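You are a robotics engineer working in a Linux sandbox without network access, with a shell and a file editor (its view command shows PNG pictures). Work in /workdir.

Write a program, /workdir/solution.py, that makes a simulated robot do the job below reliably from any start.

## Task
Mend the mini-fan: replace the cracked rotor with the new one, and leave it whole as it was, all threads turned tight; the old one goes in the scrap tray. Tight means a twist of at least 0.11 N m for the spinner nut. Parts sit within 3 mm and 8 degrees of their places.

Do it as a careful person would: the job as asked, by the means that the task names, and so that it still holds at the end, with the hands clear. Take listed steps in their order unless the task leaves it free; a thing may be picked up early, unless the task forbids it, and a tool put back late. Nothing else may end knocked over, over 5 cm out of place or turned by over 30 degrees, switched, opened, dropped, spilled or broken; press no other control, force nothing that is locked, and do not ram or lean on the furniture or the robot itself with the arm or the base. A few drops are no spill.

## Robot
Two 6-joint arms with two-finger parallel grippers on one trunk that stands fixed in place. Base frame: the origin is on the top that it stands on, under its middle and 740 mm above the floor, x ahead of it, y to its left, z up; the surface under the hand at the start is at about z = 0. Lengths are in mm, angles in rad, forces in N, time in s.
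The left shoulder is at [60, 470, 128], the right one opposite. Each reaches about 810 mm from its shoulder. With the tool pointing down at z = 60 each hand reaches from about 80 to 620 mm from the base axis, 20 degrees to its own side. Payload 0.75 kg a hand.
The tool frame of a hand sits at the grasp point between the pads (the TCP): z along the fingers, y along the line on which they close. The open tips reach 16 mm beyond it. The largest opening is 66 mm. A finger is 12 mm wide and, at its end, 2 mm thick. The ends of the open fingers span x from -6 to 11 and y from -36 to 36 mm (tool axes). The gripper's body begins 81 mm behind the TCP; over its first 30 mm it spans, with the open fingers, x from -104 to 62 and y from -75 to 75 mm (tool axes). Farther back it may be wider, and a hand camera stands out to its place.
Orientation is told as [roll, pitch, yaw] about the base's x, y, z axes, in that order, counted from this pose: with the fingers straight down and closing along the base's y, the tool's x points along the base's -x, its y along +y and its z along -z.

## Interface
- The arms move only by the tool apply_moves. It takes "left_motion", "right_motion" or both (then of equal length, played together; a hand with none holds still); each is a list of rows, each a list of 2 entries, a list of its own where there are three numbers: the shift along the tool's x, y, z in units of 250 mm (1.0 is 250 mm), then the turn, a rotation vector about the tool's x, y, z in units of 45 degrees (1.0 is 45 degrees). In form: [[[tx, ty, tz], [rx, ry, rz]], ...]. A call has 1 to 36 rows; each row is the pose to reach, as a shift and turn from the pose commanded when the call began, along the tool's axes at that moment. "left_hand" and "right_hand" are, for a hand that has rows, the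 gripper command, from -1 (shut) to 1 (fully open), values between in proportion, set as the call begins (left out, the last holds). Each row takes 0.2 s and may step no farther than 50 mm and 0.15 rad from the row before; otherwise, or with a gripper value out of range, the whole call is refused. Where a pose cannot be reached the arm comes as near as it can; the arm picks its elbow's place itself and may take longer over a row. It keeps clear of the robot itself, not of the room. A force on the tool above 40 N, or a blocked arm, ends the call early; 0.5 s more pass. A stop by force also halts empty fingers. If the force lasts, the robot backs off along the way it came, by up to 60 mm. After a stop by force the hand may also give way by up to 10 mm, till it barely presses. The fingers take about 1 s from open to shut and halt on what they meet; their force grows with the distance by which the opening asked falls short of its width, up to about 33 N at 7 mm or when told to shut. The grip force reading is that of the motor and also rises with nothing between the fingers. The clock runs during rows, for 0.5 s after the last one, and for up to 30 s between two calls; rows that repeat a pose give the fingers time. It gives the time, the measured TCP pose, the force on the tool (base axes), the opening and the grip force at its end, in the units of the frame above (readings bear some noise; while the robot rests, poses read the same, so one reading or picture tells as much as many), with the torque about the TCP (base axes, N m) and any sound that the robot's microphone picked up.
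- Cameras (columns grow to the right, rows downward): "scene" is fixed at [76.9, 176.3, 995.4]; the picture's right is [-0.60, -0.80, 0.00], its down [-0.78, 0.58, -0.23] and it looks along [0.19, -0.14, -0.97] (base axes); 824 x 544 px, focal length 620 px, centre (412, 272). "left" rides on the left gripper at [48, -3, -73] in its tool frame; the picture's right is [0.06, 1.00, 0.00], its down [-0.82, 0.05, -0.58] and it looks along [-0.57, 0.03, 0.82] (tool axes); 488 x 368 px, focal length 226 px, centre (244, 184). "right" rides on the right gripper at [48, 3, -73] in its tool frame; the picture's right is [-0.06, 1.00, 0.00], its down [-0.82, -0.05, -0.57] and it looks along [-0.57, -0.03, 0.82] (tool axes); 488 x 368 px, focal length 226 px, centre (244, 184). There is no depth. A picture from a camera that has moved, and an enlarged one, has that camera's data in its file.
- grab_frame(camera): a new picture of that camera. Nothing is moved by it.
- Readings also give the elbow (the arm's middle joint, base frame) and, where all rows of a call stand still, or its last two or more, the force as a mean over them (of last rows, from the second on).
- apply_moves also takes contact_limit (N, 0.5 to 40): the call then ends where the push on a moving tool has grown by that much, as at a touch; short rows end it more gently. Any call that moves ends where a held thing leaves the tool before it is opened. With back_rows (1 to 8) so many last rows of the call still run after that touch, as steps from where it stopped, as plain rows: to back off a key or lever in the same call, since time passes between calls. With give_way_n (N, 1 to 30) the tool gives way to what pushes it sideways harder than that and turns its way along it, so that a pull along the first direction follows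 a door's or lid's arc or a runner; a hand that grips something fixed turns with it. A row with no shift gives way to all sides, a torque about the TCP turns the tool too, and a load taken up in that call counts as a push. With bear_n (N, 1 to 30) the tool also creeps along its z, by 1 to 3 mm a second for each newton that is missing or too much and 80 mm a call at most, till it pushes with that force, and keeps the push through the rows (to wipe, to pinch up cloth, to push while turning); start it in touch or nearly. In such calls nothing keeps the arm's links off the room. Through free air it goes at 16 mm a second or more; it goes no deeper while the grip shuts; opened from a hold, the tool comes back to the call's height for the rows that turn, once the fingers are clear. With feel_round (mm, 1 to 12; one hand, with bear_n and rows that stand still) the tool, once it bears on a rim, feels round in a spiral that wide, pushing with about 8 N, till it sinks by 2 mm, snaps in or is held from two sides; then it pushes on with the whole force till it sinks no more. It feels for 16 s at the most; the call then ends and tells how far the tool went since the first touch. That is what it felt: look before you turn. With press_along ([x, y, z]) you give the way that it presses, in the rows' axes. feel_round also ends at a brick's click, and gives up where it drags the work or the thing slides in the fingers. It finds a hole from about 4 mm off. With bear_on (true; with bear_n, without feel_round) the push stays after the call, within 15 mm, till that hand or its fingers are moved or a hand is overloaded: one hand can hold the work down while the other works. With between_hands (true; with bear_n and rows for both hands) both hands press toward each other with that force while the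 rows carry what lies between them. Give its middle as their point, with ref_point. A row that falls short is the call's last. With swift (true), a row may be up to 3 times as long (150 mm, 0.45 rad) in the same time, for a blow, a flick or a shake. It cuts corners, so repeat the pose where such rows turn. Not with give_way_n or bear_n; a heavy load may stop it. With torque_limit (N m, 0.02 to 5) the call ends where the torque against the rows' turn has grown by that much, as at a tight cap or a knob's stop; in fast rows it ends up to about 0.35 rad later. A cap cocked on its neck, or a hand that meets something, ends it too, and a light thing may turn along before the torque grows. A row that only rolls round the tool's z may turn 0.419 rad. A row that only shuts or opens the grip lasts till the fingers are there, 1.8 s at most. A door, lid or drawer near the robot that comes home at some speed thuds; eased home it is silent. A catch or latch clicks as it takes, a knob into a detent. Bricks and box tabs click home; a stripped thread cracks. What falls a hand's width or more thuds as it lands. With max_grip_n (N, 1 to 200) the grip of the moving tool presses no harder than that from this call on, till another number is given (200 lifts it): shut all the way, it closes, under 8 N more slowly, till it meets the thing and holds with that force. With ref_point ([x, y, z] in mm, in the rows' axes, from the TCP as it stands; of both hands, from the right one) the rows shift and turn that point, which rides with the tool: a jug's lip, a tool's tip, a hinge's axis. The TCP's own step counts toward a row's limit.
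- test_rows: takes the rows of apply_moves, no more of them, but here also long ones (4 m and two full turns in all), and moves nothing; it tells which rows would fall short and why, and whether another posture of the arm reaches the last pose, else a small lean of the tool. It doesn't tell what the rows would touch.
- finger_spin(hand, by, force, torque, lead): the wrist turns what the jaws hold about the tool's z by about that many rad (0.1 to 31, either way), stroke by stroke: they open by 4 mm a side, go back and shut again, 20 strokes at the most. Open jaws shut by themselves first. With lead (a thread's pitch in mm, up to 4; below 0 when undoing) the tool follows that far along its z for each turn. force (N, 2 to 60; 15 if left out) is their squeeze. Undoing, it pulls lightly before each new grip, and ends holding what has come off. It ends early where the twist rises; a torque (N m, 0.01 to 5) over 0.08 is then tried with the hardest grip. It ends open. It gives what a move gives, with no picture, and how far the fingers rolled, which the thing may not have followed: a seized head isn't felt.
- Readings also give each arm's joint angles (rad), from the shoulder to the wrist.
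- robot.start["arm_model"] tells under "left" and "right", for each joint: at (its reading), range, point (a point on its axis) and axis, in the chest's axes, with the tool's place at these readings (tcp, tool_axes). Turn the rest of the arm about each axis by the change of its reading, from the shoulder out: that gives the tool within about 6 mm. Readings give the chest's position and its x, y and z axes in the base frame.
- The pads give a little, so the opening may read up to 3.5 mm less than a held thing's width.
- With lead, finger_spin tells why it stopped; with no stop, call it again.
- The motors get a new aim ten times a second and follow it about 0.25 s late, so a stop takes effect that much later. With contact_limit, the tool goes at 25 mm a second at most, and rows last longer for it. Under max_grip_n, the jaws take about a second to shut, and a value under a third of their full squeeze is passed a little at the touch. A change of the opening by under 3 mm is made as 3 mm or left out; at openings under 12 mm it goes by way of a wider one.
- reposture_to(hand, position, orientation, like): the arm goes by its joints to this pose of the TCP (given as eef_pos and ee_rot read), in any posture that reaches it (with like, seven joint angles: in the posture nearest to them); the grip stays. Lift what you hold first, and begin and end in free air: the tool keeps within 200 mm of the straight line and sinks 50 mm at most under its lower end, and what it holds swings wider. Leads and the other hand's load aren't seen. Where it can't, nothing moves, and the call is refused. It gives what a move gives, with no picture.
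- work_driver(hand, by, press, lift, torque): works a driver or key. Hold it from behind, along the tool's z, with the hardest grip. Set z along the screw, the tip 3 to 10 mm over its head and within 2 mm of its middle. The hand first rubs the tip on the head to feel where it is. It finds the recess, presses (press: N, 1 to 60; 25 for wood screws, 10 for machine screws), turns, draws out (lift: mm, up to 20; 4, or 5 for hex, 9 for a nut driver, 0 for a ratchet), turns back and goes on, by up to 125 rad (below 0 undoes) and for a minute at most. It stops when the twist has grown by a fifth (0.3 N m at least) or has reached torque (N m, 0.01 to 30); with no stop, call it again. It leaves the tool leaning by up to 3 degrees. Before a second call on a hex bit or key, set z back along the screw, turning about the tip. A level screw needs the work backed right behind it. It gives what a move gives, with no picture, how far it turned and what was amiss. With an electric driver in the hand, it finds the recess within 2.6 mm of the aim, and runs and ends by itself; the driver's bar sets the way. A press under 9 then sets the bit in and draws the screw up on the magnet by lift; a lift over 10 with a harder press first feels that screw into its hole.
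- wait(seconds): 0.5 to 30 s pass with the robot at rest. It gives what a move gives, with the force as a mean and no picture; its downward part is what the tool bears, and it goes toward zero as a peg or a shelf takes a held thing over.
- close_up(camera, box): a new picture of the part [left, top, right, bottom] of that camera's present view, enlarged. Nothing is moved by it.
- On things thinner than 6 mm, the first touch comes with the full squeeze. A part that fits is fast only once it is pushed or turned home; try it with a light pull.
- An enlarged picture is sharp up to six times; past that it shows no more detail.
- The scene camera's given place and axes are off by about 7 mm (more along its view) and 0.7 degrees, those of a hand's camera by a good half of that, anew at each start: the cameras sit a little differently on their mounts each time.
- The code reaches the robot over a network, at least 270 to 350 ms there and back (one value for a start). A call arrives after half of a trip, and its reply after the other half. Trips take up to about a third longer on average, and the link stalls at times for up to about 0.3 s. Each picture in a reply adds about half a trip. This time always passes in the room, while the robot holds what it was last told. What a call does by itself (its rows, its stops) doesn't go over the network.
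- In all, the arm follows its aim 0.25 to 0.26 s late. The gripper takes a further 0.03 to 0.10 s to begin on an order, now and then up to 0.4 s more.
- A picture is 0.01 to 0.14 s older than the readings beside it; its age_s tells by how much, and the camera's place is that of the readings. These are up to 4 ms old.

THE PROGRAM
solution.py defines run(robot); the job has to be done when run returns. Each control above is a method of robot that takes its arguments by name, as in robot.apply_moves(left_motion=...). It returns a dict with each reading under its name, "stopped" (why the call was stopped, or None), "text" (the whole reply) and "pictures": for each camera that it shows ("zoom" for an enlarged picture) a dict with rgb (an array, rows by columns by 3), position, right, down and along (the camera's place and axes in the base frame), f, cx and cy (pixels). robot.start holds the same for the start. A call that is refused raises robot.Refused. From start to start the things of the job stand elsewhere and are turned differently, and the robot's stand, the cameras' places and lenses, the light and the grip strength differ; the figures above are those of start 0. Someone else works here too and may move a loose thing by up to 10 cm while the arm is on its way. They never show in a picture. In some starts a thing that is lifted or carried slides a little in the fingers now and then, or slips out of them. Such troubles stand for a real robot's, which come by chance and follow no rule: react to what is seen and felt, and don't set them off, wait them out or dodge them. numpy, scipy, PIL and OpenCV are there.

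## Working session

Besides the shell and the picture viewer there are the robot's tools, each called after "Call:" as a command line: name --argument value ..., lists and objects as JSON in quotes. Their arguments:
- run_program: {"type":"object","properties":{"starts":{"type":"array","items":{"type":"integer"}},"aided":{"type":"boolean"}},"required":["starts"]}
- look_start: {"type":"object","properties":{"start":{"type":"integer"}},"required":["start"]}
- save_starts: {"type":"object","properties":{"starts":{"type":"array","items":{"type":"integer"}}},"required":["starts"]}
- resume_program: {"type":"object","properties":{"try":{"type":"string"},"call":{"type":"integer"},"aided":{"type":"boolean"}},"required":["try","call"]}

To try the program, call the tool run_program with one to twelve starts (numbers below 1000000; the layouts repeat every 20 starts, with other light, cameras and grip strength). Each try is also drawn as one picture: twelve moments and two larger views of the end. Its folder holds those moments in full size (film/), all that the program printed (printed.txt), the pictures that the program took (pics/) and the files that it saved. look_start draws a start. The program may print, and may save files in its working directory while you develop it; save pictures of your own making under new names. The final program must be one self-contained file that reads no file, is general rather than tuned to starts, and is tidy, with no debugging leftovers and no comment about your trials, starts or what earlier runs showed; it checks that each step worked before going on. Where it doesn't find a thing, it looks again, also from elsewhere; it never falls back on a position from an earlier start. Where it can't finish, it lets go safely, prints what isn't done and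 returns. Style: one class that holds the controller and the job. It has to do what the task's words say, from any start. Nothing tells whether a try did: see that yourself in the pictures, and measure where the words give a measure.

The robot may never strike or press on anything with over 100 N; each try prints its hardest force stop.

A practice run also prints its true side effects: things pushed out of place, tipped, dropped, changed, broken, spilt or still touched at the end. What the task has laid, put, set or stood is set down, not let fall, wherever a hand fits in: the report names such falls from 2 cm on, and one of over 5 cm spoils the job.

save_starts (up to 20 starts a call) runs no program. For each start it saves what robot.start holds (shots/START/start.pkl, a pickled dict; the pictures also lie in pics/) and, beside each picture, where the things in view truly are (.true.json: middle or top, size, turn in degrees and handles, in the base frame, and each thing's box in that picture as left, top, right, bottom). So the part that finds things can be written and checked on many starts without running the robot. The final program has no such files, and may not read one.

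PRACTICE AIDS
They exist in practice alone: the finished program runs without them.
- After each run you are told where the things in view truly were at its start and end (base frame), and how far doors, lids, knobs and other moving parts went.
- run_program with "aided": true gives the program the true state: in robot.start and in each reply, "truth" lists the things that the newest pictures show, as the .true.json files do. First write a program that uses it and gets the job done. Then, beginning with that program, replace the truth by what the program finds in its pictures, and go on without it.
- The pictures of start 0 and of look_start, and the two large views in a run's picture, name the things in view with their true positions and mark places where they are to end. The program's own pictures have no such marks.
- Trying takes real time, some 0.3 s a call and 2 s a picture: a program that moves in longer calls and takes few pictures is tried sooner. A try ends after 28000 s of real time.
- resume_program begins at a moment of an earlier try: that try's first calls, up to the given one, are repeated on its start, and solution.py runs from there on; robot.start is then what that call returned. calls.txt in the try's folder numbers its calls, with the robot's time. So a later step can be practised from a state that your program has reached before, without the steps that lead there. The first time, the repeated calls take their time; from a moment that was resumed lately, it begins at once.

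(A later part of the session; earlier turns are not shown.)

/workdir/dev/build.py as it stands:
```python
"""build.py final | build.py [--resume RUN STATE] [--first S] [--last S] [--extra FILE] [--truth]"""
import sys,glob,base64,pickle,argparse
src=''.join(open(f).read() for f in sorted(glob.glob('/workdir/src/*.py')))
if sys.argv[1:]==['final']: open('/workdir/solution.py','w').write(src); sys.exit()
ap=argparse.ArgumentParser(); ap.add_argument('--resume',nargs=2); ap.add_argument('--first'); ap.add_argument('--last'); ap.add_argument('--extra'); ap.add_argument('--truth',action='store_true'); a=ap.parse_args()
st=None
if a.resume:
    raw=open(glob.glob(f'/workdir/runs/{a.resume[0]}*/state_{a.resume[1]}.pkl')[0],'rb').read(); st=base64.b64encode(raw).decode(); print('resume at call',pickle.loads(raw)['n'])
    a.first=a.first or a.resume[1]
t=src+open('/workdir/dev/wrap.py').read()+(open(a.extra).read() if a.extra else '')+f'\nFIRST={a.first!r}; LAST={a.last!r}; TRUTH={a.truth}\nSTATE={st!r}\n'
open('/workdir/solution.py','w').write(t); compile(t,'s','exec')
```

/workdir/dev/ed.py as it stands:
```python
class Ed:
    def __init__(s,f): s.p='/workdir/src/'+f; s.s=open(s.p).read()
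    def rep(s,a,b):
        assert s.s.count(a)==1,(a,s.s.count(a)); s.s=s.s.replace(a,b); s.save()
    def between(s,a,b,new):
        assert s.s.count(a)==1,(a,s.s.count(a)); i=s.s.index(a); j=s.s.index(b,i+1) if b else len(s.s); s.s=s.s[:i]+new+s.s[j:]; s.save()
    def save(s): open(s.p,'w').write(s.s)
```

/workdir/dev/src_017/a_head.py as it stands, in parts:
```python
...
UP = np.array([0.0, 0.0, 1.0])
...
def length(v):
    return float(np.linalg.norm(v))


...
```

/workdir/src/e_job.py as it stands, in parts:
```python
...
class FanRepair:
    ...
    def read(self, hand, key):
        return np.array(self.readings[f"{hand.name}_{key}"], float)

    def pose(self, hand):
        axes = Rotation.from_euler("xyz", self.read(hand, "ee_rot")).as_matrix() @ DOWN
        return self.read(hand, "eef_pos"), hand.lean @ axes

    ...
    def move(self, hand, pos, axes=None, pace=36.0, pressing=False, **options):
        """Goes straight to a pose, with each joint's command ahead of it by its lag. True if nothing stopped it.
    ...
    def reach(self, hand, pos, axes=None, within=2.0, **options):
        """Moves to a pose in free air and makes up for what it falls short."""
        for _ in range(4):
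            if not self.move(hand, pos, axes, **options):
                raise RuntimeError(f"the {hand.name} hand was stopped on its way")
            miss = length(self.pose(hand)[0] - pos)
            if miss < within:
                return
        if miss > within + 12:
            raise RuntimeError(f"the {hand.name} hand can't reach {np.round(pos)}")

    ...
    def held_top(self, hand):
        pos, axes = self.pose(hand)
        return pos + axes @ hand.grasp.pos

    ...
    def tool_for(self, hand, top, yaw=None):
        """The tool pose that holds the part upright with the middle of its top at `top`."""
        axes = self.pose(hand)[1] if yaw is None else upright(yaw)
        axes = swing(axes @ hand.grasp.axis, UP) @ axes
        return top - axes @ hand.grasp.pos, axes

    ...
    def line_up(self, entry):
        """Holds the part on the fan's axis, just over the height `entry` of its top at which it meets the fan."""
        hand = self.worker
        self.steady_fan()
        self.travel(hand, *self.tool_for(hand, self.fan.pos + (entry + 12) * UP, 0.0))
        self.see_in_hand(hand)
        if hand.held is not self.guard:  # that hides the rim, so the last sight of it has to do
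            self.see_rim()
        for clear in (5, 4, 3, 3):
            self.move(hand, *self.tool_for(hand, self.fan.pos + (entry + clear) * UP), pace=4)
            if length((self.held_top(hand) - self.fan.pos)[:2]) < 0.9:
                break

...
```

```bash
cd /workdir && cat > /tmp/ed4.py <<'E'
exec(open('/workdir/dev/ed.py').read())
e=Ed('e_job.py')
e.rep('''        for _ in range(4):
            self.move(hand, pos, axes, pace=10)
            miss = length(self.pose(hand)[0] - pos)
            if miss < 1.7:
                break
''','''        for within in (1.6, 1.7, 1.9, 2.2, 2.6, 3.0):
            self.move(hand, pos, axes, pace=10)
            miss = length(self.pose(hand)[0] - pos)
            if miss < within:
                break
''')
e.rep('''        for clear in (5, 4, 3, 3):
            self.move(hand, *self.tool_for(hand, self.fan.pos + (entry + clear) * UP), pace=4)
            if length((self.held_top(hand) - self.fan.pos)[:2]) < 0.9:
''','''        for clear, within in ((6, 0.7), (5, 0.8), (4, 0.9), (3, 1.0), (3, 1.2), (3, 1.5)):
            self.move(hand, *self.tool_for(hand, self.fan.pos + (entry + clear) * UP), pace=4)
            if length((self.held_top(hand) - self.fan.pos)[:2]) < within:
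''')
E
python3 /tmp/ed4.py; python3 dev/build.py --truth; cp -r src /tmp/src_032
```

```text
(no output)
```

Call:
run_program --starts '[20,22,23,25,26,28,29,30,31,33,34,35]' --aided true

```text
start 20: the program ran to its end; ended at 566 s after 310 calls; force stops 0; side effects: none; picture: runs/032_start20/film.png
truly, at the start (base frame, mm): new rotor middle [308.0, 278.0, 20.0], turned 173.0 degrees; brass collar middle [355.0, 90.0, 92.0], turned -90.0 degrees; spinner nut middle [355.0, 90.0, 104.0], turned -90.0 degrees; fan guard middle [355.0, 90.0, 110.0], turned -90.0 degrees; cracked rotor middle [358.0, 90.0, 76.0], turned -90.0 degrees; scrap tray top [355.0, -175.0, 12.0], turned -90.0 degrees; scrap tray middle [355.0, -175.0, 22.0], turned -90.0 degrees; mini-fan middle [355.0, 90.0, 57.0], turned -90.0 degrees; brown project board middle [355.0, 80.0, 11.0], turned -90.0 degrees; leaflet middle [615.0, 80.0, 133.0], turned -90.0 degrees
truly, at the end (base frame, mm): new rotor middle [357.0, 85.0, 76.0], turned 172.0 degrees; fan guard middle [358.0, 88.0, 110.0], turned -90.0 degrees; cracked rotor middle [339.0, -171.0, 24.0], turned -92.0 degrees; scrap tray top [356.0, -174.0, 12.0], turned -90.0 degrees; scrap tray middle [356.0, -174.0, 22.0], turned -90.0 degrees; mini-fan middle [358.0, 88.0, 57.0], turned -90.0 degrees; brown project board middle [356.0, 81.0, 11.0], turned -90.0 degrees
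el p=[127.3 -45.2  72.9] e=[ 0.6  1.4 -1.1] q6=1.34 F=[ 1.5  6.1 -0.4] Mz=-0.04 gap=54.0   
295 r move<reach<travel p=[126.9 -46.2  54.4] e=[0.2 0.4 0.8] q6=1.34 F=[0.7 0.4 1.9] Mz=0.02 gap=54.0   
     truth new[357,85,76]y172t0 collar[358,88,92]y-91t0 nut[358,88,104]y88t0 guard[358,88,110]y-90t0 cra[128,-34,12]y-92t0 mini-fan[358,88,57]y-90t0
     fit#296 HUB s=0.89/188 pos=[124.8 -43.9  30.5] d=[1.7 3.1 0.7] ax=[5.5 0.8] tool=[ 0.   3.2 23.9] lean=[-0.7 -0.2]
297 r move<straddle<grasp p=[126.8 -44.1  38.1] e=[-0.3 -0.3 -0.7] q6=1.33 F=[-0.2 -0.5  0.9] Mz=0.05 gap=54.0   
298 r set_gap<shut_on<grasp p=[127.  -44.7  37. ] q6=1.33 F=[-0.3  1.2  7. ] Mz=0.02 gap=36.9   
299 r move<reach<travel p=[128.5 -46.8  88.2] e=[ 1.5 -2.1 -2.3] q6=1.35 F=[ 0.1  0.2 -3.4] Mz=0.02 gap=36.9   
300 r move<reach<travel p=[ 336.3 -177.    89. ] e=[-1.3  1.  -1.5] q6=0.80 F=[-2.9 -2.8 -0.6] Mz=-0.04 gap=36.9   
301 r move<reach<travel p=[ 338.2 -178.    73.1] e=[0.6 0.  0.4] q6=0.81 F=[-0.3  0.3  0.8] Mz=0.0 gap=36.9   
     truth new[357,85,76]y172t0 collar[358,88,92]y-91t0 nut[358,88,104]y88t0 guard[358,88,110]y-90t0 cra[345,-172,53]y-92t6 mini-fan[358,88,57]y-90t0
     fit#302 HUB s=0.82/146 pos=[ 338.9 -178.4   66.2] d=[ 2.3 -0.4 -0.2] ax=[-0.2  0. ] tool=[-0.4 -0.2  6.5] lean=[ 0.2 -0.1]
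303 r move<touch_down<scrap_old_rotor p=[ 335.4 -177.5   63.4] e=[0.1 0.1 0.5] q6=0.81 F=[0.  0.1 2. ] Mz=0.02 gap=36.9 {'contact_limit': 8}  
304 r move<touch_down<scrap_old_rotor p=[ 334.3 -177.4   44.5] e=[-1.   0.2 17.6] q6=0.81 F=[-0.7 -0.7  1.7] Mz=-0.01 gap=36.9 {'contact_limit': 4} stopped in row 11 (right hand): the force on the tool changed by as much as was asked; the commanded pose now  
305 r move<release<scrap_old_rotor p=[ 332.7 -178.6   44.8] e=[-1.6 -1.2  0.3] q6=0.81 F=[-1.7 -0.5 -0.6] Mz=0.0 gap=49.8   
306 r move<reach<release p=[ 333.8 -177.9   72.6] e=[0.7 0.5 0.3] q6=0.81 F=[-0.4 -1.2 -2.4] Mz=-0.04 gap=49.8   
307 r move<reach<travel p=[ 297.4 -177.6  112.2] e=[1.4 0.4 2.2] q6=0.89 F=[ 3.3  3.2 -0.1] Mz=0.01 gap=65.7   
     truth new[357,85,76]y172t0 guard[358,88,110]y-90t0 cra[339,-171,24]y-92t0 mini-fan[358,88,57]y-90t0
==== clear_hands from call 308 t=561.2
309 l move<reach<travel p=[130.4 289.8 194.1] e=[ 0.4 -0.2 -5.9] q6=1.20 F=[-0.7  1.9 -2.3] Mz=0.02 gap=54.3   
310 r move<reach<travel p=[ 129.1 -291.5  202.9] e=[-0.9 -1.5  2.9] q6=1.22 F=[1.5 3.9 1.4] Mz=0.03 gap=65.7   
The fan is mended, and the cracked rotor lies in the scrap tray.
calls 310 t 566.3

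start 22: the program ran to its end; ended at 592 s after 320 calls; force stops 0; side effects: none; picture: runs/032_start22/film.png
truly, at the start (base frame, mm): new rotor middle [309.0, 248.0, 20.0], turned 34.0 degrees; brass collar middle [355.0, 40.0, 92.0], turned -90.0 degrees; spinner nut middle [355.0, 40.0, 104.0], turned -90.0 degrees; fan guard middle [355.0, 40.0, 110.0], turned -90.0 degrees; cracked rotor middle [358.0, 40.0, 76.0], turned -90.0 degrees; scrap tray top [355.0, -225.0, 12.0], turned -90.0 degrees; mini-fan middle [355.0, 40.0, 57.0], turned -90.0 degrees; brown project board middle [355.0, 30.0, 11.0], turned -90.0 degrees; scrap tray middle [355.0, -225.0, 22.0], turned -90.0 degrees; leaflet middle [619.0, 17.0, 133.0], turned -90.0 degrees
truly, at the end (base frame, mm): new rotor middle [350.0, 45.0, 76.0], turned 35.0 degrees; fan guard middle [352.0, 43.0, 110.0], turned -91.0 degrees; cracked rotor middle [357.0, -228.0, 24.0], turned -96.0 degrees; scrap tray top [356.0, -223.0, 12.0], turned -90.0 degrees; scrap tray middle [356.0, -223.0, 22.0], turned -90.0 degrees; mini-fan middle [352.0, 43.0, 57.0], turned -92.0 degrees; brown project board middle [356.0, 31.0, 11.0], turned -90.0 degrees; teal t-shirt middle [358.0, 623.0, 44.0], its own corners (two of the hem, then the upper outer ends) [[350.0, 717.0, 4.0], [377.0, 613.0, 2.0], [229.0, 704.0, 12.0], [417.0, 692.0, 1.0]], the middle of its top edge [326.0, 513.0, 4.0], 12% lying open
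  49. ] e=[-0.1 -0.5 -0.4] q6=1.36 F=[0.1 0.9 1.9] Mz=0.0 gap=54.0   
     truth new[350,45,76]y35t0 collar[352,42,92]y-91t0 nut[352,43,104]y-153t0 guard[352,43,110]y-91t0 cra[133,-31,12]y-96t0 mini-fan[352,43,57]y-92t0
     fit#305 HUB s=0.92/196 pos=[136.9 -40.5  23.4] d=[-1.2  1.1 -1.9] ax=[-0.3  2.2] tool=[ 2.1  2.  25.8] lean=[1.5 2.2]
306 r move<straddle<grasp p=[138.9 -41.   30.6] e=[ 0.6 -0.8 -1.3] q6=1.41 F=[-0.3 -3.5  0.7] Mz=-0.02 gap=54.0   
307 r move<straddle<grasp p=[137.4 -40.1  31.2] e=[-0.9  0.1 -0.7] q6=1.40 F=[-0.6 -4.3 -0.6] Mz=0.04 gap=54.0   
308 r set_gap<shut_on<grasp p=[136.5 -39.9  31.7] q6=1.40 F=[-0.5 -4.6 -0.3] Mz=-0.02 gap=36.8   
309 r move<reach<travel p=[136.3 -41.5  88.7] e=[-0.2 -1.6 -1.8] q6=1.40 F=[ 0.  -0.2 -4. ] Mz=0.02 gap=36.8   
310 r move<reach<travel p=[ 354.2 -231.2   88.9] e=[-1.5  2.7 -1.6] q6=0.66 F=[-2.1 -1.6 -0.1] Mz=-0.05 gap=36.8   
311 r move<reach<travel p=[ 357.2 -233.4   74.2] e=[ 1.5  0.5 -0.1] q6=0.67 F=[0.5 0.  1.8] Mz=0.03 gap=36.8   
     truth new[350,45,76]y35t0 collar[352,42,92]y-91t0 nut[352,43,104]y-153t0 guard[352,43,110]y-91t0 cra[359,-228,54]y-96t2 mini-fan[352,43,57]y-92t0
     fit#312 HUB s=0.85/152 pos=[ 357.7 -233.7   66.3] d=[ 0.1 -0.3  0.4] ax=[-0.8  0.1] tool=[-0.7 -0.2  8.2] lean=[0.7 0.1]
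313 r move<touch_down<scrap_old_rotor p=[ 356.2 -232.8   63.2] e=[ 0.6  1.  -0.7] q6=0.67 F=[0.7 0.6 1. ] Mz=-0.01 gap=36.8 {'contact_limit': 8}  
314 r move<touch_down<scrap_old_rotor p=[ 355.3 -233.7   43.8] e=[-0.3  0.1 15.9] q6=0.66 F=[-1.2 -0.9  3.2] Mz=-0.01 gap=36.8 {'contact_limit': 4} stopped in row 10 (right hand): the force on the tool changed by as much as was asked; the commanded pose now  
315 r move<release<scrap_old_rotor p=[ 354.2 -235.2   44.1] e=[-1.1 -1.5  0.3] q6=0.66 F=[-1.3  0.  -0.5] Mz=0.0 gap=49.8   
316 r move<reach<release p=[ 354.5 -234.8   73.4] e=[-0.4  0.3  1.8] q6=0.66 F=[ 0.9 -0.2 -3.3] Mz=-0.02 gap=49.8   
317 r move<reach<travel p=[ 317.8 -232.9  113. ] e=[1.8 1.1 3. ] q6=0.75 F=[ 4.2  2.2 -0.7] Mz=-0.02 gap=65.7   
     truth new[350,45,76]y35t0 guard[352,43,110]y-91t0 cra[357,-228,24]y-96t0 mini-fan[352,43,57]y-92t0
==== clear_hands from call 318 t=586.7
319 l move<reach<travel p=[129.6 289.5 195.4] e=[-0.4 -0.5 -4.6] q6=1.15 F=[-0.2  2.7 -2.2] Mz=-0.02 gap=54.4   
320 r move<reach<travel p=[ 128.6 -291.9  202.4] e=[-1.4 -1.9  2.4] q6=1.20 F=[1.  2.4 1. ] Mz=0.02 gap=65.7   
The fan is mended, and the cracked rotor lies in the scrap tray.
calls 320 t 591.9

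start 23: the program ran to its end; ended at 626 s after 328 calls; force stops 0; side effects: none; picture: runs/032_start23/film.png
truly, at the start (base frame, mm): new rotor middle [399.0, 274.0, 20.0], turned 93.0 degrees; brass collar middle [355.0, 40.0, 92.0], turned -90.0 degrees; spinner nut middle [355.0, 40.0, 104.0], turned -90.0 degrees; fan guard middle [355.0, 40.0, 110.0], turned -90.0 degrees; cracked rotor middle [358.0, 40.0, 76.0], turned -90.0 degrees; scrap tray top [355.0, -225.0, 12.0], turned -90.0 degrees; mini-fan middle [355.0, 40.0, 57.0], turned -90.0 degrees; scrap tray middle [355.0, -225.0, 22.0], turned -90.0 degrees; brown project board middle [355.0, 30.0, 11.0], turned -90.0 degrees; leaflet middle [615.0, 30.0, 133.0], turned -90.0 degrees
truly, at the end (base frame, mm): new rotor middle [348.0, 40.0, 76.0], turned 91.0 degrees; fan guard middle [352.0, 39.0, 110.0], turned -87.0 degrees; cracked rotor middle [360.0, -220.0, 24.0], turned -85.0 degrees; scrap tray top [356.0, -224.0, 12.0], turned -90.0 degrees; scrap tray middle [356.0, -224.0, 22.0], turned -90.0 degrees; mini-fan middle [352.0, 39.0, 57.0], turned -86.0 degrees; brown project board middle [356.0, 31.0, 11.0], turned -90.0 degrees; teal t-shirt middle [357.0, 623.0, 44.0], its own corners (two of the hem, then the upper outer ends) [[349.0, 717.0, 4.0], [376.0, 613.0, 2.0], [229.0, 704.0, 12.0], [417.0, 692.0, 1.0]], the middle of its top edge [326.0, 513.0, 4.0], 12% lying open
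0]y-87t0 cra[132,-24,12]y-86t0 mini-fan[352,39,57]y-86t0
     fit#312 HUB s=0.83/175 pos=[126.7 -25.3  24.8] d=[-1.7 -0.6  5.6] ax=[ 1.8 -1.5] tool=[ 5.6  7.5 57.2] lean=[-2.4 -2. ]
313 r move<reach<travel p=[129.5 -24.6  49.4] e=[0.6 1.3 0.6] q6=1.38 F=[-0.3  0.8  1.5] Mz=0.0 gap=54.0   
     truth new[348,40,76]y91t0 guard[352,39,110]y-87t0 cra[132,-24,12]y-86t0 mini-fan[352,39,57]y-86t0
     fit#314 HUB s=0.90/191 pos=[127.6 -25.8  24.6] d=[ 1.  -0.5 -0.3] ax=[ 0.9 -0.7] tool=[ 1.4 -1.5 25.1] lean=[0.7 0.8]
315 r move<straddle<grasp p=[129.7 -25.3  32.5] e=[ 0.4  0.6 -0.5] q6=1.40 F=[0.1 0.5 2.1] Mz=0.02 gap=54.0   
316 r set_gap<shut_on<grasp p=[129.4 -25.4  32.2] q6=1.41 F=[0.  1.2 7.1] Mz=0.04 gap=36.9   
317 r move<reach<travel p=[128.6 -25.9  88.8] e=[-0.8 -0.5 -1.7] q6=1.41 F=[-0.3 -0.5 -2.2] Mz=0.03 gap=36.9   
318 r move<reach<travel p=[ 354.  -219.    89.3] e=[-1.7  1.  -1.2] q6=0.69 F=[-2.4 -3.4 -0.6] Mz=0.05 gap=36.9   
319 r move<reach<travel p=[ 355.9 -219.8   72.7] e=[ 0.2  0.2 -1. ] q6=0.71 F=[-0.2 -1.1  1.8] Mz=0.03 gap=36.9   
     truth new[348,40,76]y91t0 guard[352,39,110]y-87t0 cra[359,-220,53]y-85t2 mini-fan[352,39,57]y-86t0
     fit#320 HUB s=0.80/138 pos=[ 354.3 -220.    64.5] d=[ 0.1 -0.2 -0.5] ax=[-0.9  0.2] tool=[ 1.6 -0.   7.9] lean=[0.3 0.2]
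321 r move<touch_down<scrap_old_rotor p=[ 355.6 -218.9   63.6] e=[-0.1  0.9 -0.5] q6=0.69 F=[0.1 0.5 1. ] Mz=-0.01 gap=36.9 {'contact_limit': 8}  
322 r move<touch_down<scrap_old_rotor p=[ 357.2 -220.6   44.3] e=[ 1.5 -0.8 16.2] q6=0.69 F=[-0.9 -0.7  1.7] Mz=0.02 gap=36.9 {'contact_limit': 4} stopped in row 10 (right hand): the force on the tool changed by as much as was asked; the commanded pose now  
323 r move<release<scrap_old_rotor p=[ 355.9 -221.6   44.8] e=[-1.3 -1.   0.5] q6=0.69 F=[-1.9 -1.1 -0.1] Mz=0.0 gap=49.8   
324 r move<reach<release p=[ 357.2 -220.3   74.2] e=[0.9 1.1 1.9] q6=0.69 F=[-0.2 -0.1 -2.8] Mz=0.01 gap=49.8   
325 r move<reach<travel p=[ 316.  -220.1  112.3] e=[ 2.  -0.1  2.3] q6=0.77 F=[3.8 3.8 0.3] Mz=-0.03 gap=65.7   
     truth new[348,40,76]y91t0 guard[352,39,110]y-87t0 cra[360,-220,24]y-85t0 mini-fan[352,39,57]y-86t0
==== clear_hands from call 326 t=620.8
327 l move<reach<travel p=[130.  290.3 195.9] e=[ 0.   0.3 -4.1] q6=1.28 F=[-0.4  2.3 -2.3] Mz=0.02 gap=54.0   
328 r move<reach<travel p=[ 130.8 -291.8  203.2] e=[ 0.8 -1.8  3.2] q6=1.21 F=[2.  2.8 0.8] Mz=0.03 gap=65.7   
The fan is mended, and the cracked rotor lies in the scrap tray.
calls 328 t 626.2

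start 25: the program ran to its end; ended at 582 s after 322 calls; force stops 0; side effects: none; picture: runs/032_start25/film.png
truly, at the start (base frame, mm): new rotor middle [274.0, 268.0, 20.0], turned 120.0 degrees; brass collar middle [305.0, 40.0, 92.0], turned -90.0 degrees; spinner nut middle [305.0, 40.0, 104.0], turned -90.0 degrees; fan guard middle [305.0, 40.0, 110.0], turned -90.0 degrees; cracked rotor middle [308.0, 40.0, 76.0], turned -90.0 degrees; scrap tray top [305.0, -225.0, 12.0], turned -90.0 degrees; mini-fan middle [305.0, 40.0, 57.0], turned -90.0 degrees; scrap tray middle [305.0, -225.0, 22.0], turned -90.0 degrees; brown project board middle [305.0, 30.0, 11.0], turned -90.0 degrees; leaflet middle [568.0, 16.0, 133.0], turned -90.0 degrees
truly, at the end (base frame, mm): new rotor middle [299.0, 34.0, 76.0], turned 112.0 degrees; fan guard middle [303.0, 36.0, 110.0], turned -96.0 degrees; cracked rotor middle [314.0, -225.0, 24.0], turned -90.0 degrees; scrap tray top [305.0, -223.0, 12.0], turned -90.0 degrees; scrap tray middle [305.0, -223.0, 22.0], turned -90.0 degrees; mini-fan middle [303.0, 36.0, 57.0], turned -92.0 degrees; brown project board middle [305.0, 32.0, 11.0], turned -90.0 degrees; teal t-shirt middle [307.0, 623.0, 44.0], its own corners (two of the hem, then the upper outer ends) [[299.0, 717.0, 4.0], [326.0, 613.0, 2.0], [179.0, 704.0, 12.0], [367.0, 692.0, 1.0]], the middle of its top edge [276.0, 513.0, 4.0], 12% lying open
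B s=0.31/65 pos=[  43.4 -109.4   42.2] d=[ 1.7 -0.5 14. ] ax=[-1.3  1. ] tool=[39.1 -5.3 49.2] lean=[0.9 0.5]
307 r move<reach<travel p=[ 81.3 -89.2  51.1] e=[-0.2  3.   1.3] q6=1.50 F=[-0.4  0.8  1.7] Mz=0.0 gap=54.0   
     truth new[299,34,76]y112t0 nut[303,36,104]y-146t0 guard[303,36,110]y-96t0 cra[83,-99,12]y-91t0 mini-fan[303,36,57]y-92t0
     fit#308 HUB s=0.88/186 pos=[ 77.9 -92.3  24.6] d=[-2.1 -0.6 -1.2] ax=[-2.2 -1.4] tool=[ 2.9 -3.3 26.5] lean=[ 2.2 -0.2]
309 r move<straddle<grasp p=[ 80.2 -93.2  33.5] e=[ 1.1 -0.7  0.4] q6=1.57 F=[ 0.6 -0.1  1.3] Mz=0.02 gap=54.0   
310 r set_gap<shut_on<grasp p=[ 80.2 -93.5  32.2] q6=1.57 F=[0.3 0.  4.5] Mz=0.04 gap=36.7   
311 r move<reach<travel p=[ 79.4 -96.2  89.5] e=[-0.8 -2.7 -1. ] q6=1.56 F=[ 0.7  0.  -4. ] Mz=0.02 gap=36.7   
312 r move<reach<travel p=[ 311.1 -221.    87.7] e=[-3.5  1.  -2.8] q6=0.76 F=[-3.2 -2.  -1. ] Mz=0.0 gap=36.7   
313 r move<reach<travel p=[ 316.7 -221.2   74.8] e=[2.1 0.8 1.3] q6=0.78 F=[1.3 0.3 1.1] Mz=0.01 gap=36.7   
     truth new[299,34,76]y112t0 nut[303,36,104]y-146t0 guard[303,36,110]y-96t0 cra[315,-224,56]y-90t3 mini-fan[303,36,57]y-92t0
     fit#314 HUB s=0.80/137 pos=[ 312.6 -221.6   67.2] d=[-1.6 -0.5 -0. ] ax=[-0.2 -0.2] tool=[ 3.9 -0.1  7.5] lean=[-0.1 -0. ]
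315 r move<touch_down<scrap_old_rotor p=[ 317.1 -221.2   63.6] e=[1.  0.4 0. ] q6=0.78 F=[0.5 1.4 1.4] Mz=0.0 gap=36.7 {'contact_limit': 8}  
316 r move<touch_down<scrap_old_rotor p=[ 315.6 -222.6   42.6] e=[-0.5 -1.  15. ] q6=0.77 F=[-0.4 -0.4  2.5] Mz=0.01 gap=36.7 {'contact_limit': 4} stopped in row 11 (right hand): the force on the tool changed by as much as was asked; the commanded pose now  
317 r move<release<scrap_old_rotor p=[ 314.9 -224.6   42.9] e=[-0.7 -2.   0.3] q6=0.77 F=[-1.1 -1.  -0.2] Mz=0.0 gap=49.7   
318 r move<reach<release p=[ 315.  -224.5   71.3] e=[-0.1 -0.2  0.9] q6=0.77 F=[ 0.6 -0.2 -3.6] Mz=-0.02 gap=49.7   
319 r move<reach<travel p=[ 272.8 -220.3  112.9] e=[0.8 1.7 2.9] q6=0.87 F=[ 2.9  3.3 -0.7] Mz=0.06 gap=65.9   
     truth new[299,34,76]y112t0 nut[303,36,104]y-146t0 guard[303,36,110]y-96t0 cra[314,-225,24]y-90t0 mini-fan[303,36,57]y-92t0
==== clear_hands from call 320 t=577.2
321 l move<reach<travel p=[130.2 288.7 195.9] e=[ 0.2 -1.3 -4.1] q6=1.22 F=[-1.1  2.7 -2.3] Mz=0.05 gap=54.0   
322 r move<reach<travel p=[ 130.9 -291.3  201.5] e=[ 0.9 -1.3  1.5] q6=1.21 F=[1.6 3.5 1.3] Mz=0.03 gap=65.9   
The fan is mended, and the cracked rotor lies in the scrap tray.
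calls 322 t 582.0

start 26: the program ran to its end; ended at 500 s after 265 calls; force stops 0; side effects: none; picture: runs/032_start26/film.png
truly, at the start (base frame, mm): new rotor middle [335.0, 219.0, 20.0], turned -135.0 degrees; brass collar middle [305.0, -10.0, 92.0], turned -90.0 degrees; spinner nut middle [305.0, -10.0, 104.0], turned -90.0 degrees; fan guard middle [305.0, -10.0, 110.0], turned -90.0 degrees; cracked rotor middle [308.0, -10.0, 76.0], turned -90.0 degrees; scrap tray top [305.0, -275.0, 12.0], turned -90.0 degrees; mini-fan middle [305.0, -10.0, 57.0], turned -90.0 degrees; scrap tray middle [305.0, -275.0, 22.0], turned -90.0 degrees; brown project board middle [305.0, -20.0, 11.0], turned -90.0 degrees; leaflet middle [564.0, -10.0, 133.0], turned -90.0 degrees
truly, at the end (base frame, mm): new rotor middle [306.0, -11.0, 76.0], turned -137.0 degrees; brass collar middle [257.0, -86.0, 12.0], turned -73.0 degrees; spinner nut middle [188.0, -121.0, 16.0], turned -177.0 degrees; fan guard middle [67.0, -221.0, 21.0], turned -89.0 degrees; cracked rotor middle [308.0, -280.0, 24.0], turned -92.0 degrees; scrap tray top [308.0, -281.0, 12.0], turned -89.0 degrees; scrap tray middle [308.0, -281.0, 22.0], turned -89.0 degrees; mini-fan middle [304.0, -9.0, 57.0], turned -92.0 degrees; teal t-shirt middle [307.0, 573.0, 44.0], its own corners (two of the hem, then the upper outer ends) [[299.0, 667.0, 4.0], [326.0, 563.0, 2.0], [179.0, 654.0, 12.0], [367.0, 642.0, 1.0]], the middle of its top edge [276.0, 463.0, 4.0], 12% lying open; brown project board middle [305.0, -21.0, 11.0], turned -90.0 degrees
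4]y-92t0 mini-fan[304,-9,57]y-92t0
248 r move<reach<travel p=[ 130.4 -288.6  189.9] e=[ 0.4  1.4 -0.1] q6=1.16 F=[ 1.  -0.3  1.7] Mz=0.03 gap=65.8   
     truth new[306,-12,76]y-137t0 collar[257,-86,12]y-73t0 nut[188,-121,16]y-177t0 guard[67,-221,21]y-89t0 cra[308,-280,24]y-92t0 mini-fan[304,-9,57]y-92t0
250 r move<reach<travel p=[127.2 -91.6 185.7] e=[-2.8 -1.6 -4.3] q6=1.36 F=[-1.2 -4.8 -2.4] Mz=0.01 gap=65.8   
     truth new[306,-12,76]y-137t0 collar[257,-86,12]y-73t0 nut[188,-121,16]y-177t0 guard[67,-221,21]y-89t0 cra[308,-280,24]y-92t0 mini-fan[304,-9,57]y-92t0
252 r move<reach<travel p=[ 300.1 -288.8  188.7] e=[ 0.1  1.2 -1.3] q6=0.61 F=[-2.9 -2.9 -2.2] Mz=-0.01 gap=65.8   
     truth new[306,-12,76]y-137t0 collar[257,-86,12]y-73t0 nut[188,-121,16]y-177t0 guard[67,-221,21]y-89t0 cra[308,-280,24]y-92t0 mini-fan[304,-9,57]y-92t0
254 r move<reach<travel p=[298.4 -88.3 187.7] e=[-1.6  1.7 -2.3] q6=0.99 F=[-2.2 -4.  -2.2] Mz=0.01 gap=65.8   
     truth new[306,-11,76]y-137t0 collar[257,-86,12]y-73t0 nut[188,-121,16]y-177t0 guard[67,-221,21]y-89t0 cra[308,-280,24]y-92t0 mini-fan[304,-9,57]y-92t0
256 r move<reach<travel p=[  23.5 -201.2  191. ] e=[ 3.5 -1.2  1. ] q6=1.68 F=[0.4 3.7 1. ] Mz=0.03 gap=65.8   
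     truth new[306,-11,76]y-137t0 collar[257,-86,12]y-73t0 nut[188,-121,16]y-177t0 guard[67,-221,21]y-89t0 cra[308,-280,24]y-92t0 mini-fan[304,-9,57]y-92t0
!!!!  the collar wasn't found @ fit_collar:1103 slide_on:1087 take:799 find:728
fit_collar: the collar wasn't found
258 r move<back_off<recover p=[  23.4 -201.4  190.9] e=[-0.1 -0.2 -0.1] q6=1.68 F=[-0.8  4.1  0.7] Mz=-0.01 gap=65.8   
259 l set_gap<ease_hold<recover p=[314.8  79.9  85.9] q6=-2.20 F=[-0.1 -0.4 -0.9] Mz=-0.03 gap=30.4   
260 l set_gap<ease_hold<recover p=[314.8  80.   85.7] q6=-2.20 F=[-0.4  1.4  0.5] Mz=0.02 gap=21.4   
261 r move<reach<travel p=[ 129.3 -290.8  202.3] e=[-0.7 -0.8  2.3] q6=1.15 F=[0.8 3.3 1.2] Mz=-0.03 gap=65.8   
262 l set_gap<let_fan_go<clear_hands p=[314.6  79.9  85.8] q6=-2.20 F=[-0.5  1.  -0.4] Mz=-0.02 gap=44.4   
263 l move<reach<let_fan_go p=[312.4 130.3 120.8] e=[-1.7 -0.3  3. ] q6=-2.12 F=[ 3.1 -4.  -1.8] Mz=0.1 gap=44.4   
264 l move<reach<let_fan_go p=[314.8 192.1 218.1] e=[0.2 2.2 2.3] q6=-1.76 F=[-0.6 -1.2 -3.2] Mz=0.13 gap=44.4   
265 l move<reach<travel p=[129.2 289.7 198.3] e=[-0.8 -0.3 -1.7] q6=1.21 F=[-1.4  1.2 -2.9] Mz=0.0 gap=44.4   
Not done: fit collar, fit nut, tighten nut, fit guard, clear hands, scrap old rotor, clear hands
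calls 265 t 500.1

start 28: the program ran to its end; ended at 629 s after 332 calls; force stops 0; side effects: none; picture: runs/032_start28/film.png
truly, at the start (base frame, mm): new rotor middle [358.0, 265.0, 20.0], turned -53.0 degrees; brass collar middle [355.0, 40.0, 92.0], turned -90.0 degrees; spinner nut middle [355.0, 40.0, 104.0], turned -90.0 degrees; fan guard middle [355.0, 40.0, 110.0], turned -90.0 degrees; cracked rotor middle [358.0, 40.0, 76.0], turned -90.0 degrees; scrap tray top [355.0, -225.0, 12.0], turned -90.0 degrees; mini-fan middle [355.0, 40.0, 57.0], turned -90.0 degrees; brown project board middle [355.0, 30.0, 11.0], turned -90.0 degrees; scrap tray middle [355.0, -225.0, 22.0], turned -90.0 degrees; leaflet middle [615.0, 30.0, 133.0], turned -90.0 degrees
truly, at the end (base frame, mm): new rotor middle [354.0, 41.0, 76.0], turned -54.0 degrees; brass collar middle [352.0, 40.0, 92.0], turned -89.0 degrees; spinner nut middle [352.0, 39.0, 104.0], turned 158.0 degrees; fan guard middle [352.0, 39.0, 110.0], turned -89.0 degrees; cracked rotor middle [357.0, -226.0, 24.0], turned -89.0 degrees; scrap tray top [356.0, -223.0, 12.0], turned -90.0 degrees; scrap tray middle [356.0, -223.0, 22.0], turned -90.0 degrees; mini-fan middle [352.0, 39.0, 57.0], turned -88.0 degrees; brown project board middle [356.0, 31.0, 11.0], turned -90.0 degrees; teal t-shirt middle [357.0, 623.0, 44.0], its own corners (two of the hem, then the upper outer ends) [[349.0, 717.0, 4.0], [376.0, 613.0, 2.0], [229.0, 704.0, 12.0], [417.0, 692.0, 1.0]], the middle of its top edge [326.0, 513.0, 4.0], 12% lying open
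.2] d=[ 1.5 -0.5 -3. ] ax=[ 0.8 -0.1] tool=[-5.  -0.2 67.3] lean=[-1.  -0.7]
317 r move<reach<travel p=[140.4 -29.3  48.5] e=[0.3 2.2 1.3] q6=1.38 F=[-0.7  1.3  2.2] Mz=-0.06 gap=54.0   
     truth new[354,41,76]y-54t0 collar[352,40,92]y-89t0 nut[352,39,104]y158t0 guard[352,39,110]y-89t0 cra[137,-23,12]y-89t0 mini-fan[352,39,57]y-88t0
     fit#318 HUB s=0.92/196 pos=[138.3 -29.9  22.6] d=[ 0.1  1.6 -0.7] ax=[0.1 1.6] tool=[ 1.4 -0.5 26. ] lean=[0.5 1.7]
319 r move<straddle<grasp p=[139.6 -29.9  30. ] e=[-0.2 -0.3 -1.1] q6=1.39 F=[-0.6 -1.6  1.7] Mz=-0.01 gap=54.0   
320 r set_gap<shut_on<grasp p=[139.9 -29.6  29.9] q6=1.40 F=[ 0.6 -5.1  1.7] Mz=-0.01 gap=36.7   
321 r move<reach<travel p=[138.9 -31.4  87.1] e=[-1.  -1.8 -3.4] q6=1.39 F=[ 0.2 -0.7 -2.9] Mz=-0.05 gap=36.7   
322 r move<reach<travel p=[ 353.5 -228.1   90.1] e=[-2.1  1.9 -0.4] q6=0.67 F=[-3.  -2.2  0.8] Mz=-0.05 gap=36.7   
323 r move<reach<travel p=[ 356.5 -230.2   74.3] e=[ 0.9 -0.2  1. ] q6=0.68 F=[0.7 0.9 0.8] Mz=-0.04 gap=36.7   
     truth new[354,41,76]y-54t0 collar[352,40,92]y-89t0 nut[352,39,104]y158t0 guard[352,39,110]y-89t0 cra[358,-226,55]y-89t2 mini-fan[352,39,57]y-88t0
     fit#324 HUB s=0.83/144 pos=[ 355.1 -230.3   66.7] d=[ 0.1 -0.1 -0.3] ax=[-0.5 -0.2] tool=[1.3 0.1 7.6] lean=[-0.3  0.2]
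325 r move<touch_down<scrap_old_rotor p=[ 355.3 -228.7   62.7] e=[-0.2  1.2 -0.9] q6=0.68 F=[0.5 0.2 0.9] Mz=0.0 gap=36.7 {'contact_limit': 8}  
326 r move<touch_down<scrap_old_rotor p=[ 355.7 -230.1   42.9] e=[ 0.2 -0.2 15.3] q6=0.69 F=[-0.3 -0.8  1.3] Mz=0.01 gap=36.7 {'contact_limit': 4} stopped in row 10 (right hand): the force on the tool changed by as much as was asked; the commanded pose now  
327 r move<release<scrap_old_rotor p=[ 354.6 -231.1   43.1] e=[-1.1 -1.   0.2] q6=0.69 F=[ 0.2  0.4 -0.6] Mz=-0.01 gap=49.7   
328 r move<reach<release p=[ 353.9 -230.9   71.8] e=[-0.8 -0.   1.2] q6=0.69 F=[ 0.8  0.1 -2.8] Mz=0.02 gap=49.7   
329 r move<reach<travel p=[ 315.1 -230.4  112.6] e=[ 1.1 -0.4  2.6] q6=0.75 F=[3.4 2.4 0.7] Mz=0.04 gap=65.9   
     truth new[354,41,76]y-54t0 guard[352,39,110]y-89t0 cra[357,-226,24]y-89t0 mini-fan[352,39,57]y-88t0
==== clear_hands from call 330 t=623.7
331 l move<reach<travel p=[129.7 288.7 196.2] e=[-0.3 -1.3 -3.8] q6=1.21 F=[-1.5  1.3 -1.4] Mz=0.01 gap=53.6   
332 r move<reach<travel p=[ 129.7 -292.6  200.8] e=[-0.3 -2.6  0.8] q6=1.20 F=[1.9 2.4 0.7] Mz=-0.01 gap=65.9   
The fan is mended, and the cracked rotor lies in the scrap tray.
calls 332 t 628.9

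start 29: the program ran to its end; ended at 638 s after 339 calls; force stops 0; side effects: none; picture: runs/032_start29/film.png
truly, at the start (base frame, mm): new rotor middle [333.0, 249.0, 20.0], turned -46.0 degrees; brass collar middle [305.0, -10.0, 92.0], turned -90.0 degrees; spinner nut middle [305.0, -10.0, 104.0], turned -90.0 degrees; fan guard middle [305.0, -10.0, 110.0], turned -90.0 degrees; cracked rotor middle [308.0, -10.0, 76.0], turned -90.0 degrees; scrap tray top [305.0, -275.0, 12.0], turned -90.0 degrees; mini-fan middle [305.0, -10.0, 57.0], turned -90.0 degrees; brown project board middle [305.0, -20.0, 11.0], turned -90.0 degrees; scrap tray middle [305.0, -275.0, 22.0], turned -90.0 degrees; leaflet middle [567.0, -37.0, 133.0], turned -89.0 degrees
truly, at the end (base frame, mm): new rotor middle [307.0, -6.0, 76.0], turned -47.0 degrees; brass collar middle [304.0, -8.0, 92.0], turned -83.0 degrees; spinner nut middle [305.0, -8.0, 104.0], turned 171.0 degrees; fan guard middle [305.0, -8.0, 110.0], turned -91.0 degrees; cracked rotor middle [310.0, -282.0, 24.0], turned -91.0 degrees; scrap tray top [308.0, -282.0, 12.0], turned -89.0 degrees; scrap tray middle [308.0, -282.0, 22.0], turned -89.0 degrees; teal t-shirt middle [307.0, 573.0, 44.0], its own corners (two of the hem, then the upper outer ends) [[299.0, 667.0, 4.0], [326.0, 563.0, 2.0], [179.0, 654.0, 12.0], [367.0, 642.0, 1.0]], the middle of its top edge [276.0, 463.0, 4.0], 12% lying open; mini-fan middle [305.0, -8.0, 57.0], turned -92.0 degrees; brown project board middle [306.0, -22.0, 11.0], turned -90.0 degrees
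-91t0 mini-fan[305,-8,57]y-92t0
     fit#321 GUARD s=0.89/435 pos=[303.4  -8.7 132.2] d=[ 0.1  0.2 -0.5] ax=[ 0.2 -0. ] tool=[-0.5  0.3 35.8] lean=[-0.1  0.5]
322 r move<reach<fit_guard p=[305.8  -7.1 155.6] e=[0.9 1.6 2.4] q6=1.07 F=[0.6 1.1 2.3] Mz=0.01 gap=0.0   
323 r move<reach<fit_guard p=[305.7  -9.6 150. ] e=[ 0.8 -0.9 -3.2] q6=1.07 F=[4.4 7.5 1.2] Mz=0.02 gap=0.0   
324 r move<reach<fit_guard p=[304.3  -9.6 151.3] e=[-0.6 -0.9 -1.9] q6=1.08 F=[ 0.2  0.4 -3. ] Mz=0.04 gap=0.0   
325 r move<fit_guard p=[304.6  -8.2 148.9] e=[-0.3  0.5  2.7] q6=1.07 F=[3.6 6.7 3.3] Mz=-0.01 gap=0.0   
326 r fit_guard p=[304.4  -8.2 148.4] q6=1.06 F=[-1.9 -1.5 18. ] Mz=0.01 gap=0.0 {'bear_n': 22}  
327 r fit_guard p=[304.1  -8.6 147.3] q6=1.06 F=[-4.4 -9.1 25.9] Mz=0.1 gap=0.0 {'bear_n': 26}  {'heard': 'snap'}
328 r fit_guard p=[304.2  -8.4 147.7] q6=1.06 F=[-2.  -1.9  6.7] Mz=0.07 gap=0.0 {'bear_n': 1}  
329 r move<reach<fit_guard p=[304.3  -9.8 158.6] e=[  0.1  -1.4 -11.1] q6=1.07 F=[-4.1 -4.7 -2.7] Mz=-0.01 gap=0.0   
330 r move<reach<fit_guard p=[305.5  -8.1 168.2] e=[ 1.3  0.3 -1.5] q6=1.07 F=[-3.4 -6.4 -2.1] Mz=0.05 gap=0.0   
331 r set_gap<fit_guard p=[305.4  -8.4 168.4] q6=1.07 F=[-2.2 -4.9 -2.4] Mz=0.01 gap=53.5   
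     truth new[307,-6,76]y-47t0 collar[304,-8,92]y-83t0 nut[305,-8,104]y171t0 guard[305,-8,110]y-91t0 cra[310,-282,24]y-91t0 mini-fan[305,-8,57]y-92t0
     fit#332 GUARD s=0.89/439 pos=[304.   -7.7 131.1] d=[ 0.7  1.  -1.2] ax=[ 0.2 -0. ] tool=[ 1.6 -0.5 37.2] lean=[-0.8  1.2]
==== clear_hands from call 332 t=617.6
333 r move<reach<travel p=[ 131.4 -291.5  203.8] e=[ 1.4 -1.5  3.8] q6=1.18 F=[1.  2.6 1.1] Mz=0.02 gap=53.5   
334 l set_gap<let_fan_go<clear_hands p=[308.5  83.3  78.9] q6=-2.24 F=[ 0.3  0.7 -1.1] Mz=0.03 gap=44.4   
335 l move<reach<let_fan_go p=[309.2 134.7 114.3] e=[0.5 0.6 3.5] q6=-2.14 F=[ 2.8 -1.8 -1.2] Mz=0.12 gap=44.4   
336 l move<reach<let_fan_go p=[307.7 194.3 209.6] e=[-0.8  1.   0.7] q6=-1.78 F=[ 0.2 -0.6 -2.9] Mz=0.09 gap=44.4   
337 l move<reach<travel p=[129.1 288.8 197.9] e=[-0.9 -1.2 -2.1] q6=1.21 F=[-0.2  2.1 -2.3] Mz=-0.01 gap=44.4   
==== scrap_old_rotor from call 337 t=635.0
==== clear_hands from call 337 t=635.0
338 l move<reach<travel p=[130.  290.3 201.7] e=[0.  0.3 1.7] q6=1.20 F=[ 0.7 -1.6 -1.4] Mz=0.0 gap=44.4   
339 r move<reach<travel p=[ 129.6 -290.1  197. ] e=[-0.4 -0.1 -3. ] q6=1.17 F=[ 0.3 -1.9 -1.3] Mz=0.02 gap=53.5   
The fan is mended, and the cracked rotor lies in the scrap tray.
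calls 339 t 637.9

start 30: the program ran to its end; ended at 607 s after 321 calls; force stops 0; side effects: none; picture: runs/032_start30/film.png
truly, at the start (base frame, mm): new rotor middle [308.0, 263.0, 20.0], turned 147.0 degrees; brass collar middle [355.0, 40.0, 92.0], turned -90.0 degrees; spinner nut middle [355.0, 40.0, 104.0], turned -90.0 degrees; fan guard middle [355.0, 40.0, 110.0], turned -90.0 degrees; cracked rotor middle [358.0, 40.0, 76.0], turned -90.0 degrees; scrap tray top [355.0, -225.0, 12.0], turned -90.0 degrees; mini-fan middle [355.0, 40.0, 57.0], turned -90.0 degrees; brown project board middle [355.0, 30.0, 11.0], turned -90.0 degrees; scrap tray middle [355.0, -225.0, 22.0], turned -90.0 degrees; leaflet middle [616.0, 29.0, 133.0], turned -89.0 degrees
truly, at the end (base frame, mm): new rotor middle [350.0, 39.0, 76.0], turned 145.0 degrees; fan guard middle [352.0, 41.0, 110.0], turned -88.0 degrees; cracked rotor middle [362.0, -227.0, 24.0], turned -96.0 degrees; scrap tray top [356.0, -224.0, 12.0], turned -90.0 degrees; scrap tray middle [356.0, -224.0, 22.0], turned -90.0 degrees; mini-fan middle [352.0, 41.0, 57.0], turned -90.0 degrees; brown project board middle [356.0, 31.0, 11.0], turned -90.0 degrees; teal t-shirt middle [358.0, 623.0, 44.0], its own corners (two of the hem, then the upper outer ends) [[350.0, 717.0, 4.0], [377.0, 613.0, 2.0], [229.0, 704.0, 12.0], [417.0, 692.0, 1.0]], the middle of its top edge [326.0, 513.0, 4.0], 12% lying open
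 1.2] ax=[-0.4 -1.4] tool=[ 0.7  8.9 62.2] lean=[ 0.4 -1.7]
305 r move<reach<travel p=[133.5 -19.9  49. ] e=[ 1.4  4.2 -0.6] q6=1.41 F=[0.3 1.  2.5] Mz=-0.01 gap=53.9   
306 r move<reach<travel p=[131.3 -24.4  48.5] e=[-0.8 -0.3 -1.1] q6=1.41 F=[-0.2  5.3 -0.4] Mz=-0.02 gap=53.9   
     truth new[350,39,76]y145t0 guard[352,41,110]y-88t0 cra[133,-29,12]y-96t0 mini-fan[352,41,57]y-90t0
     fit#307 HUB s=0.92/196 pos=[128.9 -23.8  24.9] d=[-1.9 -0.3 -0.7] ax=[-1.8 -0.7] tool=[ 2.7  0.  23.5] lean=[1.5 0.7]
308 r move<straddle<grasp p=[131.3 -24.1  34.5] e=[ 1.1 -0.2  1.1] q6=1.44 F=[0.8 1.3 2.1] Mz=-0.03 gap=53.9   
309 r set_gap<shut_on<grasp p=[131.6 -24.3  33.6] q6=1.45 F=[0.4 1.6 8.5] Mz=0.0 gap=36.6   
310 r move<reach<travel p=[129.8 -27.3  89.2] e=[-1.8 -3.  -1.3] q6=1.44 F=[-0.1  0.1 -3.6] Mz=0.03 gap=36.6   
311 r move<reach<travel p=[ 362.7 -221.7   88.3] e=[-2.3  2.3 -2.2] q6=0.67 F=[-2.8 -2.8 -1. ] Mz=0.01 gap=36.6   
312 r move<reach<travel p=[ 367.2 -222.8   74.3] e=[ 2.2  1.2 -0.4] q6=0.68 F=[-0.3  1.1  1.7] Mz=0.01 gap=36.6   
     truth new[350,39,76]y145t0 guard[352,41,110]y-88t0 cra[365,-225,54]y-96t2 mini-fan[352,41,57]y-90t0
     fit#313 HUB s=0.83/144 pos=[ 363.3 -222.7   65.9] d=[-0.9  0.   0.3] ax=[-0.2 -0.5] tool=[ 3.8 -0.1  8.2] lean=[-0.3 -0.1]
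314 r move<touch_down<scrap_old_rotor p=[ 366.8 -224.9   64.3] e=[ 0.9 -0.9 -0.1] q6=0.69 F=[0.1 0.1 1. ] Mz=0.02 gap=36.6 {'contact_limit': 8}  
315 r move<touch_down<scrap_old_rotor p=[ 364.4 -224.6   44.2] e=[-1.5 -0.6 15.8] q6=0.68 F=[-1.6 -0.6  1.6] Mz=0.0 gap=36.6 {'contact_limit': 4} stopped in row 11 (right hand): the force on the tool changed by as much as was asked; the commanded pose now  
316 r move<release<scrap_old_rotor p=[ 362.3 -224.7   44.4] e=[-2.1 -0.1  0.2] q6=0.68 F=[-2.1 -1.3 -1.1] Mz=0.01 gap=49.6   
317 r move<reach<release p=[ 361.5 -225.1   73.1] e=[-1.  -0.6  1.2] q6=0.68 F=[-1.  0. -3.] Mz=-0.02 gap=49.6   
318 r move<reach<travel p=[ 324.9 -224.4  112. ] e=[ 2.9 -0.4  2. ] q6=0.75 F=[ 4.1  2.8 -0.4] Mz=0.03 gap=65.7   
     truth new[350,39,76]y145t0 guard[352,41,110]y-88t0 cra[362,-227,24]y-96t0 mini-fan[352,41,57]y-90t0
==== clear_hands from call 319 t=601.2
320 l move<reach<travel p=[129.7 290.8 195.8] e=[-0.3  0.8 -4.2] q6=1.20 F=[-0.5  2.3 -2.7] Mz=0.02 gap=53.6   
321 r move<reach<travel p=[ 128.3 -291.3  203.9] e=[-1.7 -1.3  3.9] q6=1.21 F=[2.4 2.1 0.8] Mz=0.04 gap=65.7   
The fan is mended, and the cracked rotor lies in the scrap tray.
calls 321 t 606.8

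start 31: the program ran to its end; ended at 638 s after 343 calls; force stops 0; side effects: none; picture: runs/032_start31/film.png
truly, at the start (base frame, mm): new rotor middle [331.0, 186.0, 20.0], turned 23.0 degrees; brass collar middle [355.0, -10.0, 92.0], turned -90.0 degrees; spinner nut middle [355.0, -10.0, 104.0], turned -90.0 degrees; fan guard middle [355.0, -10.0, 110.0], turned -90.0 degrees; cracked rotor middle [358.0, -10.0, 76.0], turned -90.0 degrees; scrap tray top [355.0, -275.0, 12.0], turned -90.0 degrees; mini-fan middle [355.0, -10.0, 57.0], turned -90.0 degrees; scrap tray middle [355.0, -275.0, 22.0], turned -90.0 degrees; brown project board middle [355.0, -20.0, 11.0], turned -90.0 degrees; leaflet middle [622.0, 3.0, 133.0], turned -90.0 degrees
truly, at the end (base frame, mm): new rotor middle [349.0, -8.0, 76.0], turned 22.0 degrees; brass collar middle [350.0, -10.0, 92.0], turned -96.0 degrees; spinner nut middle [350.0, -11.0, 104.0], turned -152.0 degrees; fan guard middle [350.0, -11.0, 110.0], turned -94.0 degrees; cracked rotor middle [357.0, -278.0, 24.0], turned -94.0 degrees; scrap tray top [356.0, -276.0, 12.0], turned -90.0 degrees; scrap tray middle [356.0, -276.0, 22.0], turned -90.0 degrees; mini-fan middle [350.0, -11.0, 57.0], turned -94.0 degrees; teal t-shirt middle [357.0, 573.0, 44.0], its own corners (two of the hem, then the upper outer ends) [[349.0, 667.0, 4.0], [376.0, 563.0, 2.0], [229.0, 654.0, 12.0], [417.0, 642.0, 1.0]], the middle of its top edge [326.0, 463.0, 4.0], 12% lying open; brown project board middle [356.0, -21.0, 11.0], turned -90.0 degrees
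[5.3 7.1 1.8] Mz=0.02 gap=52.3   
326 r move<reach<release p=[351.   -7.9 171.1] e=[-1.1 -0.7  2.5] q6=1.01 F=[-4.7 -8.4 -2.8] Mz=0.0 gap=52.3   
     truth new[349,-8,76]y22t0 nut[350,-11,104]y-152t0 guard[350,-11,111]y-94t0 cra[357,-278,24]y-94t0 mini-fan[350,-11,57]y-94t0
     fit#327 GUARD s=0.90/435 pos=[349.4  -6.9 132.2] d=[ 0.   0.4 -0.5] ax=[ 0.3 -0. ] tool=[ 1.3  1.1 39. ] lean=[ 0.3 -0.1]
328 r move<reach<fit_guard p=[352.5  -6.7 151.7] e=[ 1.5  0.2 -1.5] q6=1.02 F=[4.8 7.2 2.3] Mz=0.0 gap=0.0   
329 r move<fit_guard p=[352.1  -6.8 149.2] e=[1.1 0.1 3. ] q6=1.01 F=[4.5 7.4 2.3] Mz=0.0 gap=0.0   
330 r fit_guard p=[352.   -6.5 148.5] q6=1.01 F=[-0.2 -0.1 17.6] Mz=0.03 gap=0.0 {'bear_n': 22}  
331 r fit_guard p=[351.6  -6.3 147.4] q6=1.01 F=[-5.9 -8.2 27.6] Mz=0.08 gap=0.0 {'bear_n': 26}  {'heard': 'snap'}
332 r fit_guard p=[351.8  -6.5 147.6] q6=1.01 F=[-3.2 -5.7  4.5] Mz=0.01 gap=0.0 {'bear_n': 1}  
333 r move<reach<fit_guard p=[351.3  -7.6 158.1] e=[ -0.5  -1.1 -11.5] q6=1.01 F=[-4.6 -7.9 -2.9] Mz=0.0 gap=0.0   
334 r move<reach<fit_guard p=[352.4  -5.8 166.7] e=[ 0.6  0.7 -2.9] q6=1.01 F=[-4.8 -7.5 -3.5] Mz=-0.02 gap=0.0   
335 r set_gap<fit_guard p=[352.8  -5.7 166.6] q6=1.00 F=[-1.3 -3.5 -1.1] Mz=0.02 gap=53.8   
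     truth new[349,-8,76]y22t0 nut[350,-11,104]y-152t0 guard[350,-11,110]y-94t0 cra[357,-278,24]y-94t0 mini-fan[350,-11,57]y-94t0
     fit#336 GUARD s=0.89/430 pos=[349.1  -6.6 131.1] d=[-0.3  0.3 -1.1] ax=[ 0.4 -0.1] tool=[ 4.2 -1.5 35.4] lean=[-1.2  1.2]
==== clear_hands from call 336 t=617.5
337 r move<reach<travel p=[ 129.1 -290.9  203.3] e=[-0.9 -0.9  3.3] q6=1.25 F=[2.1 3.  2.1] Mz=0.07 gap=53.8   
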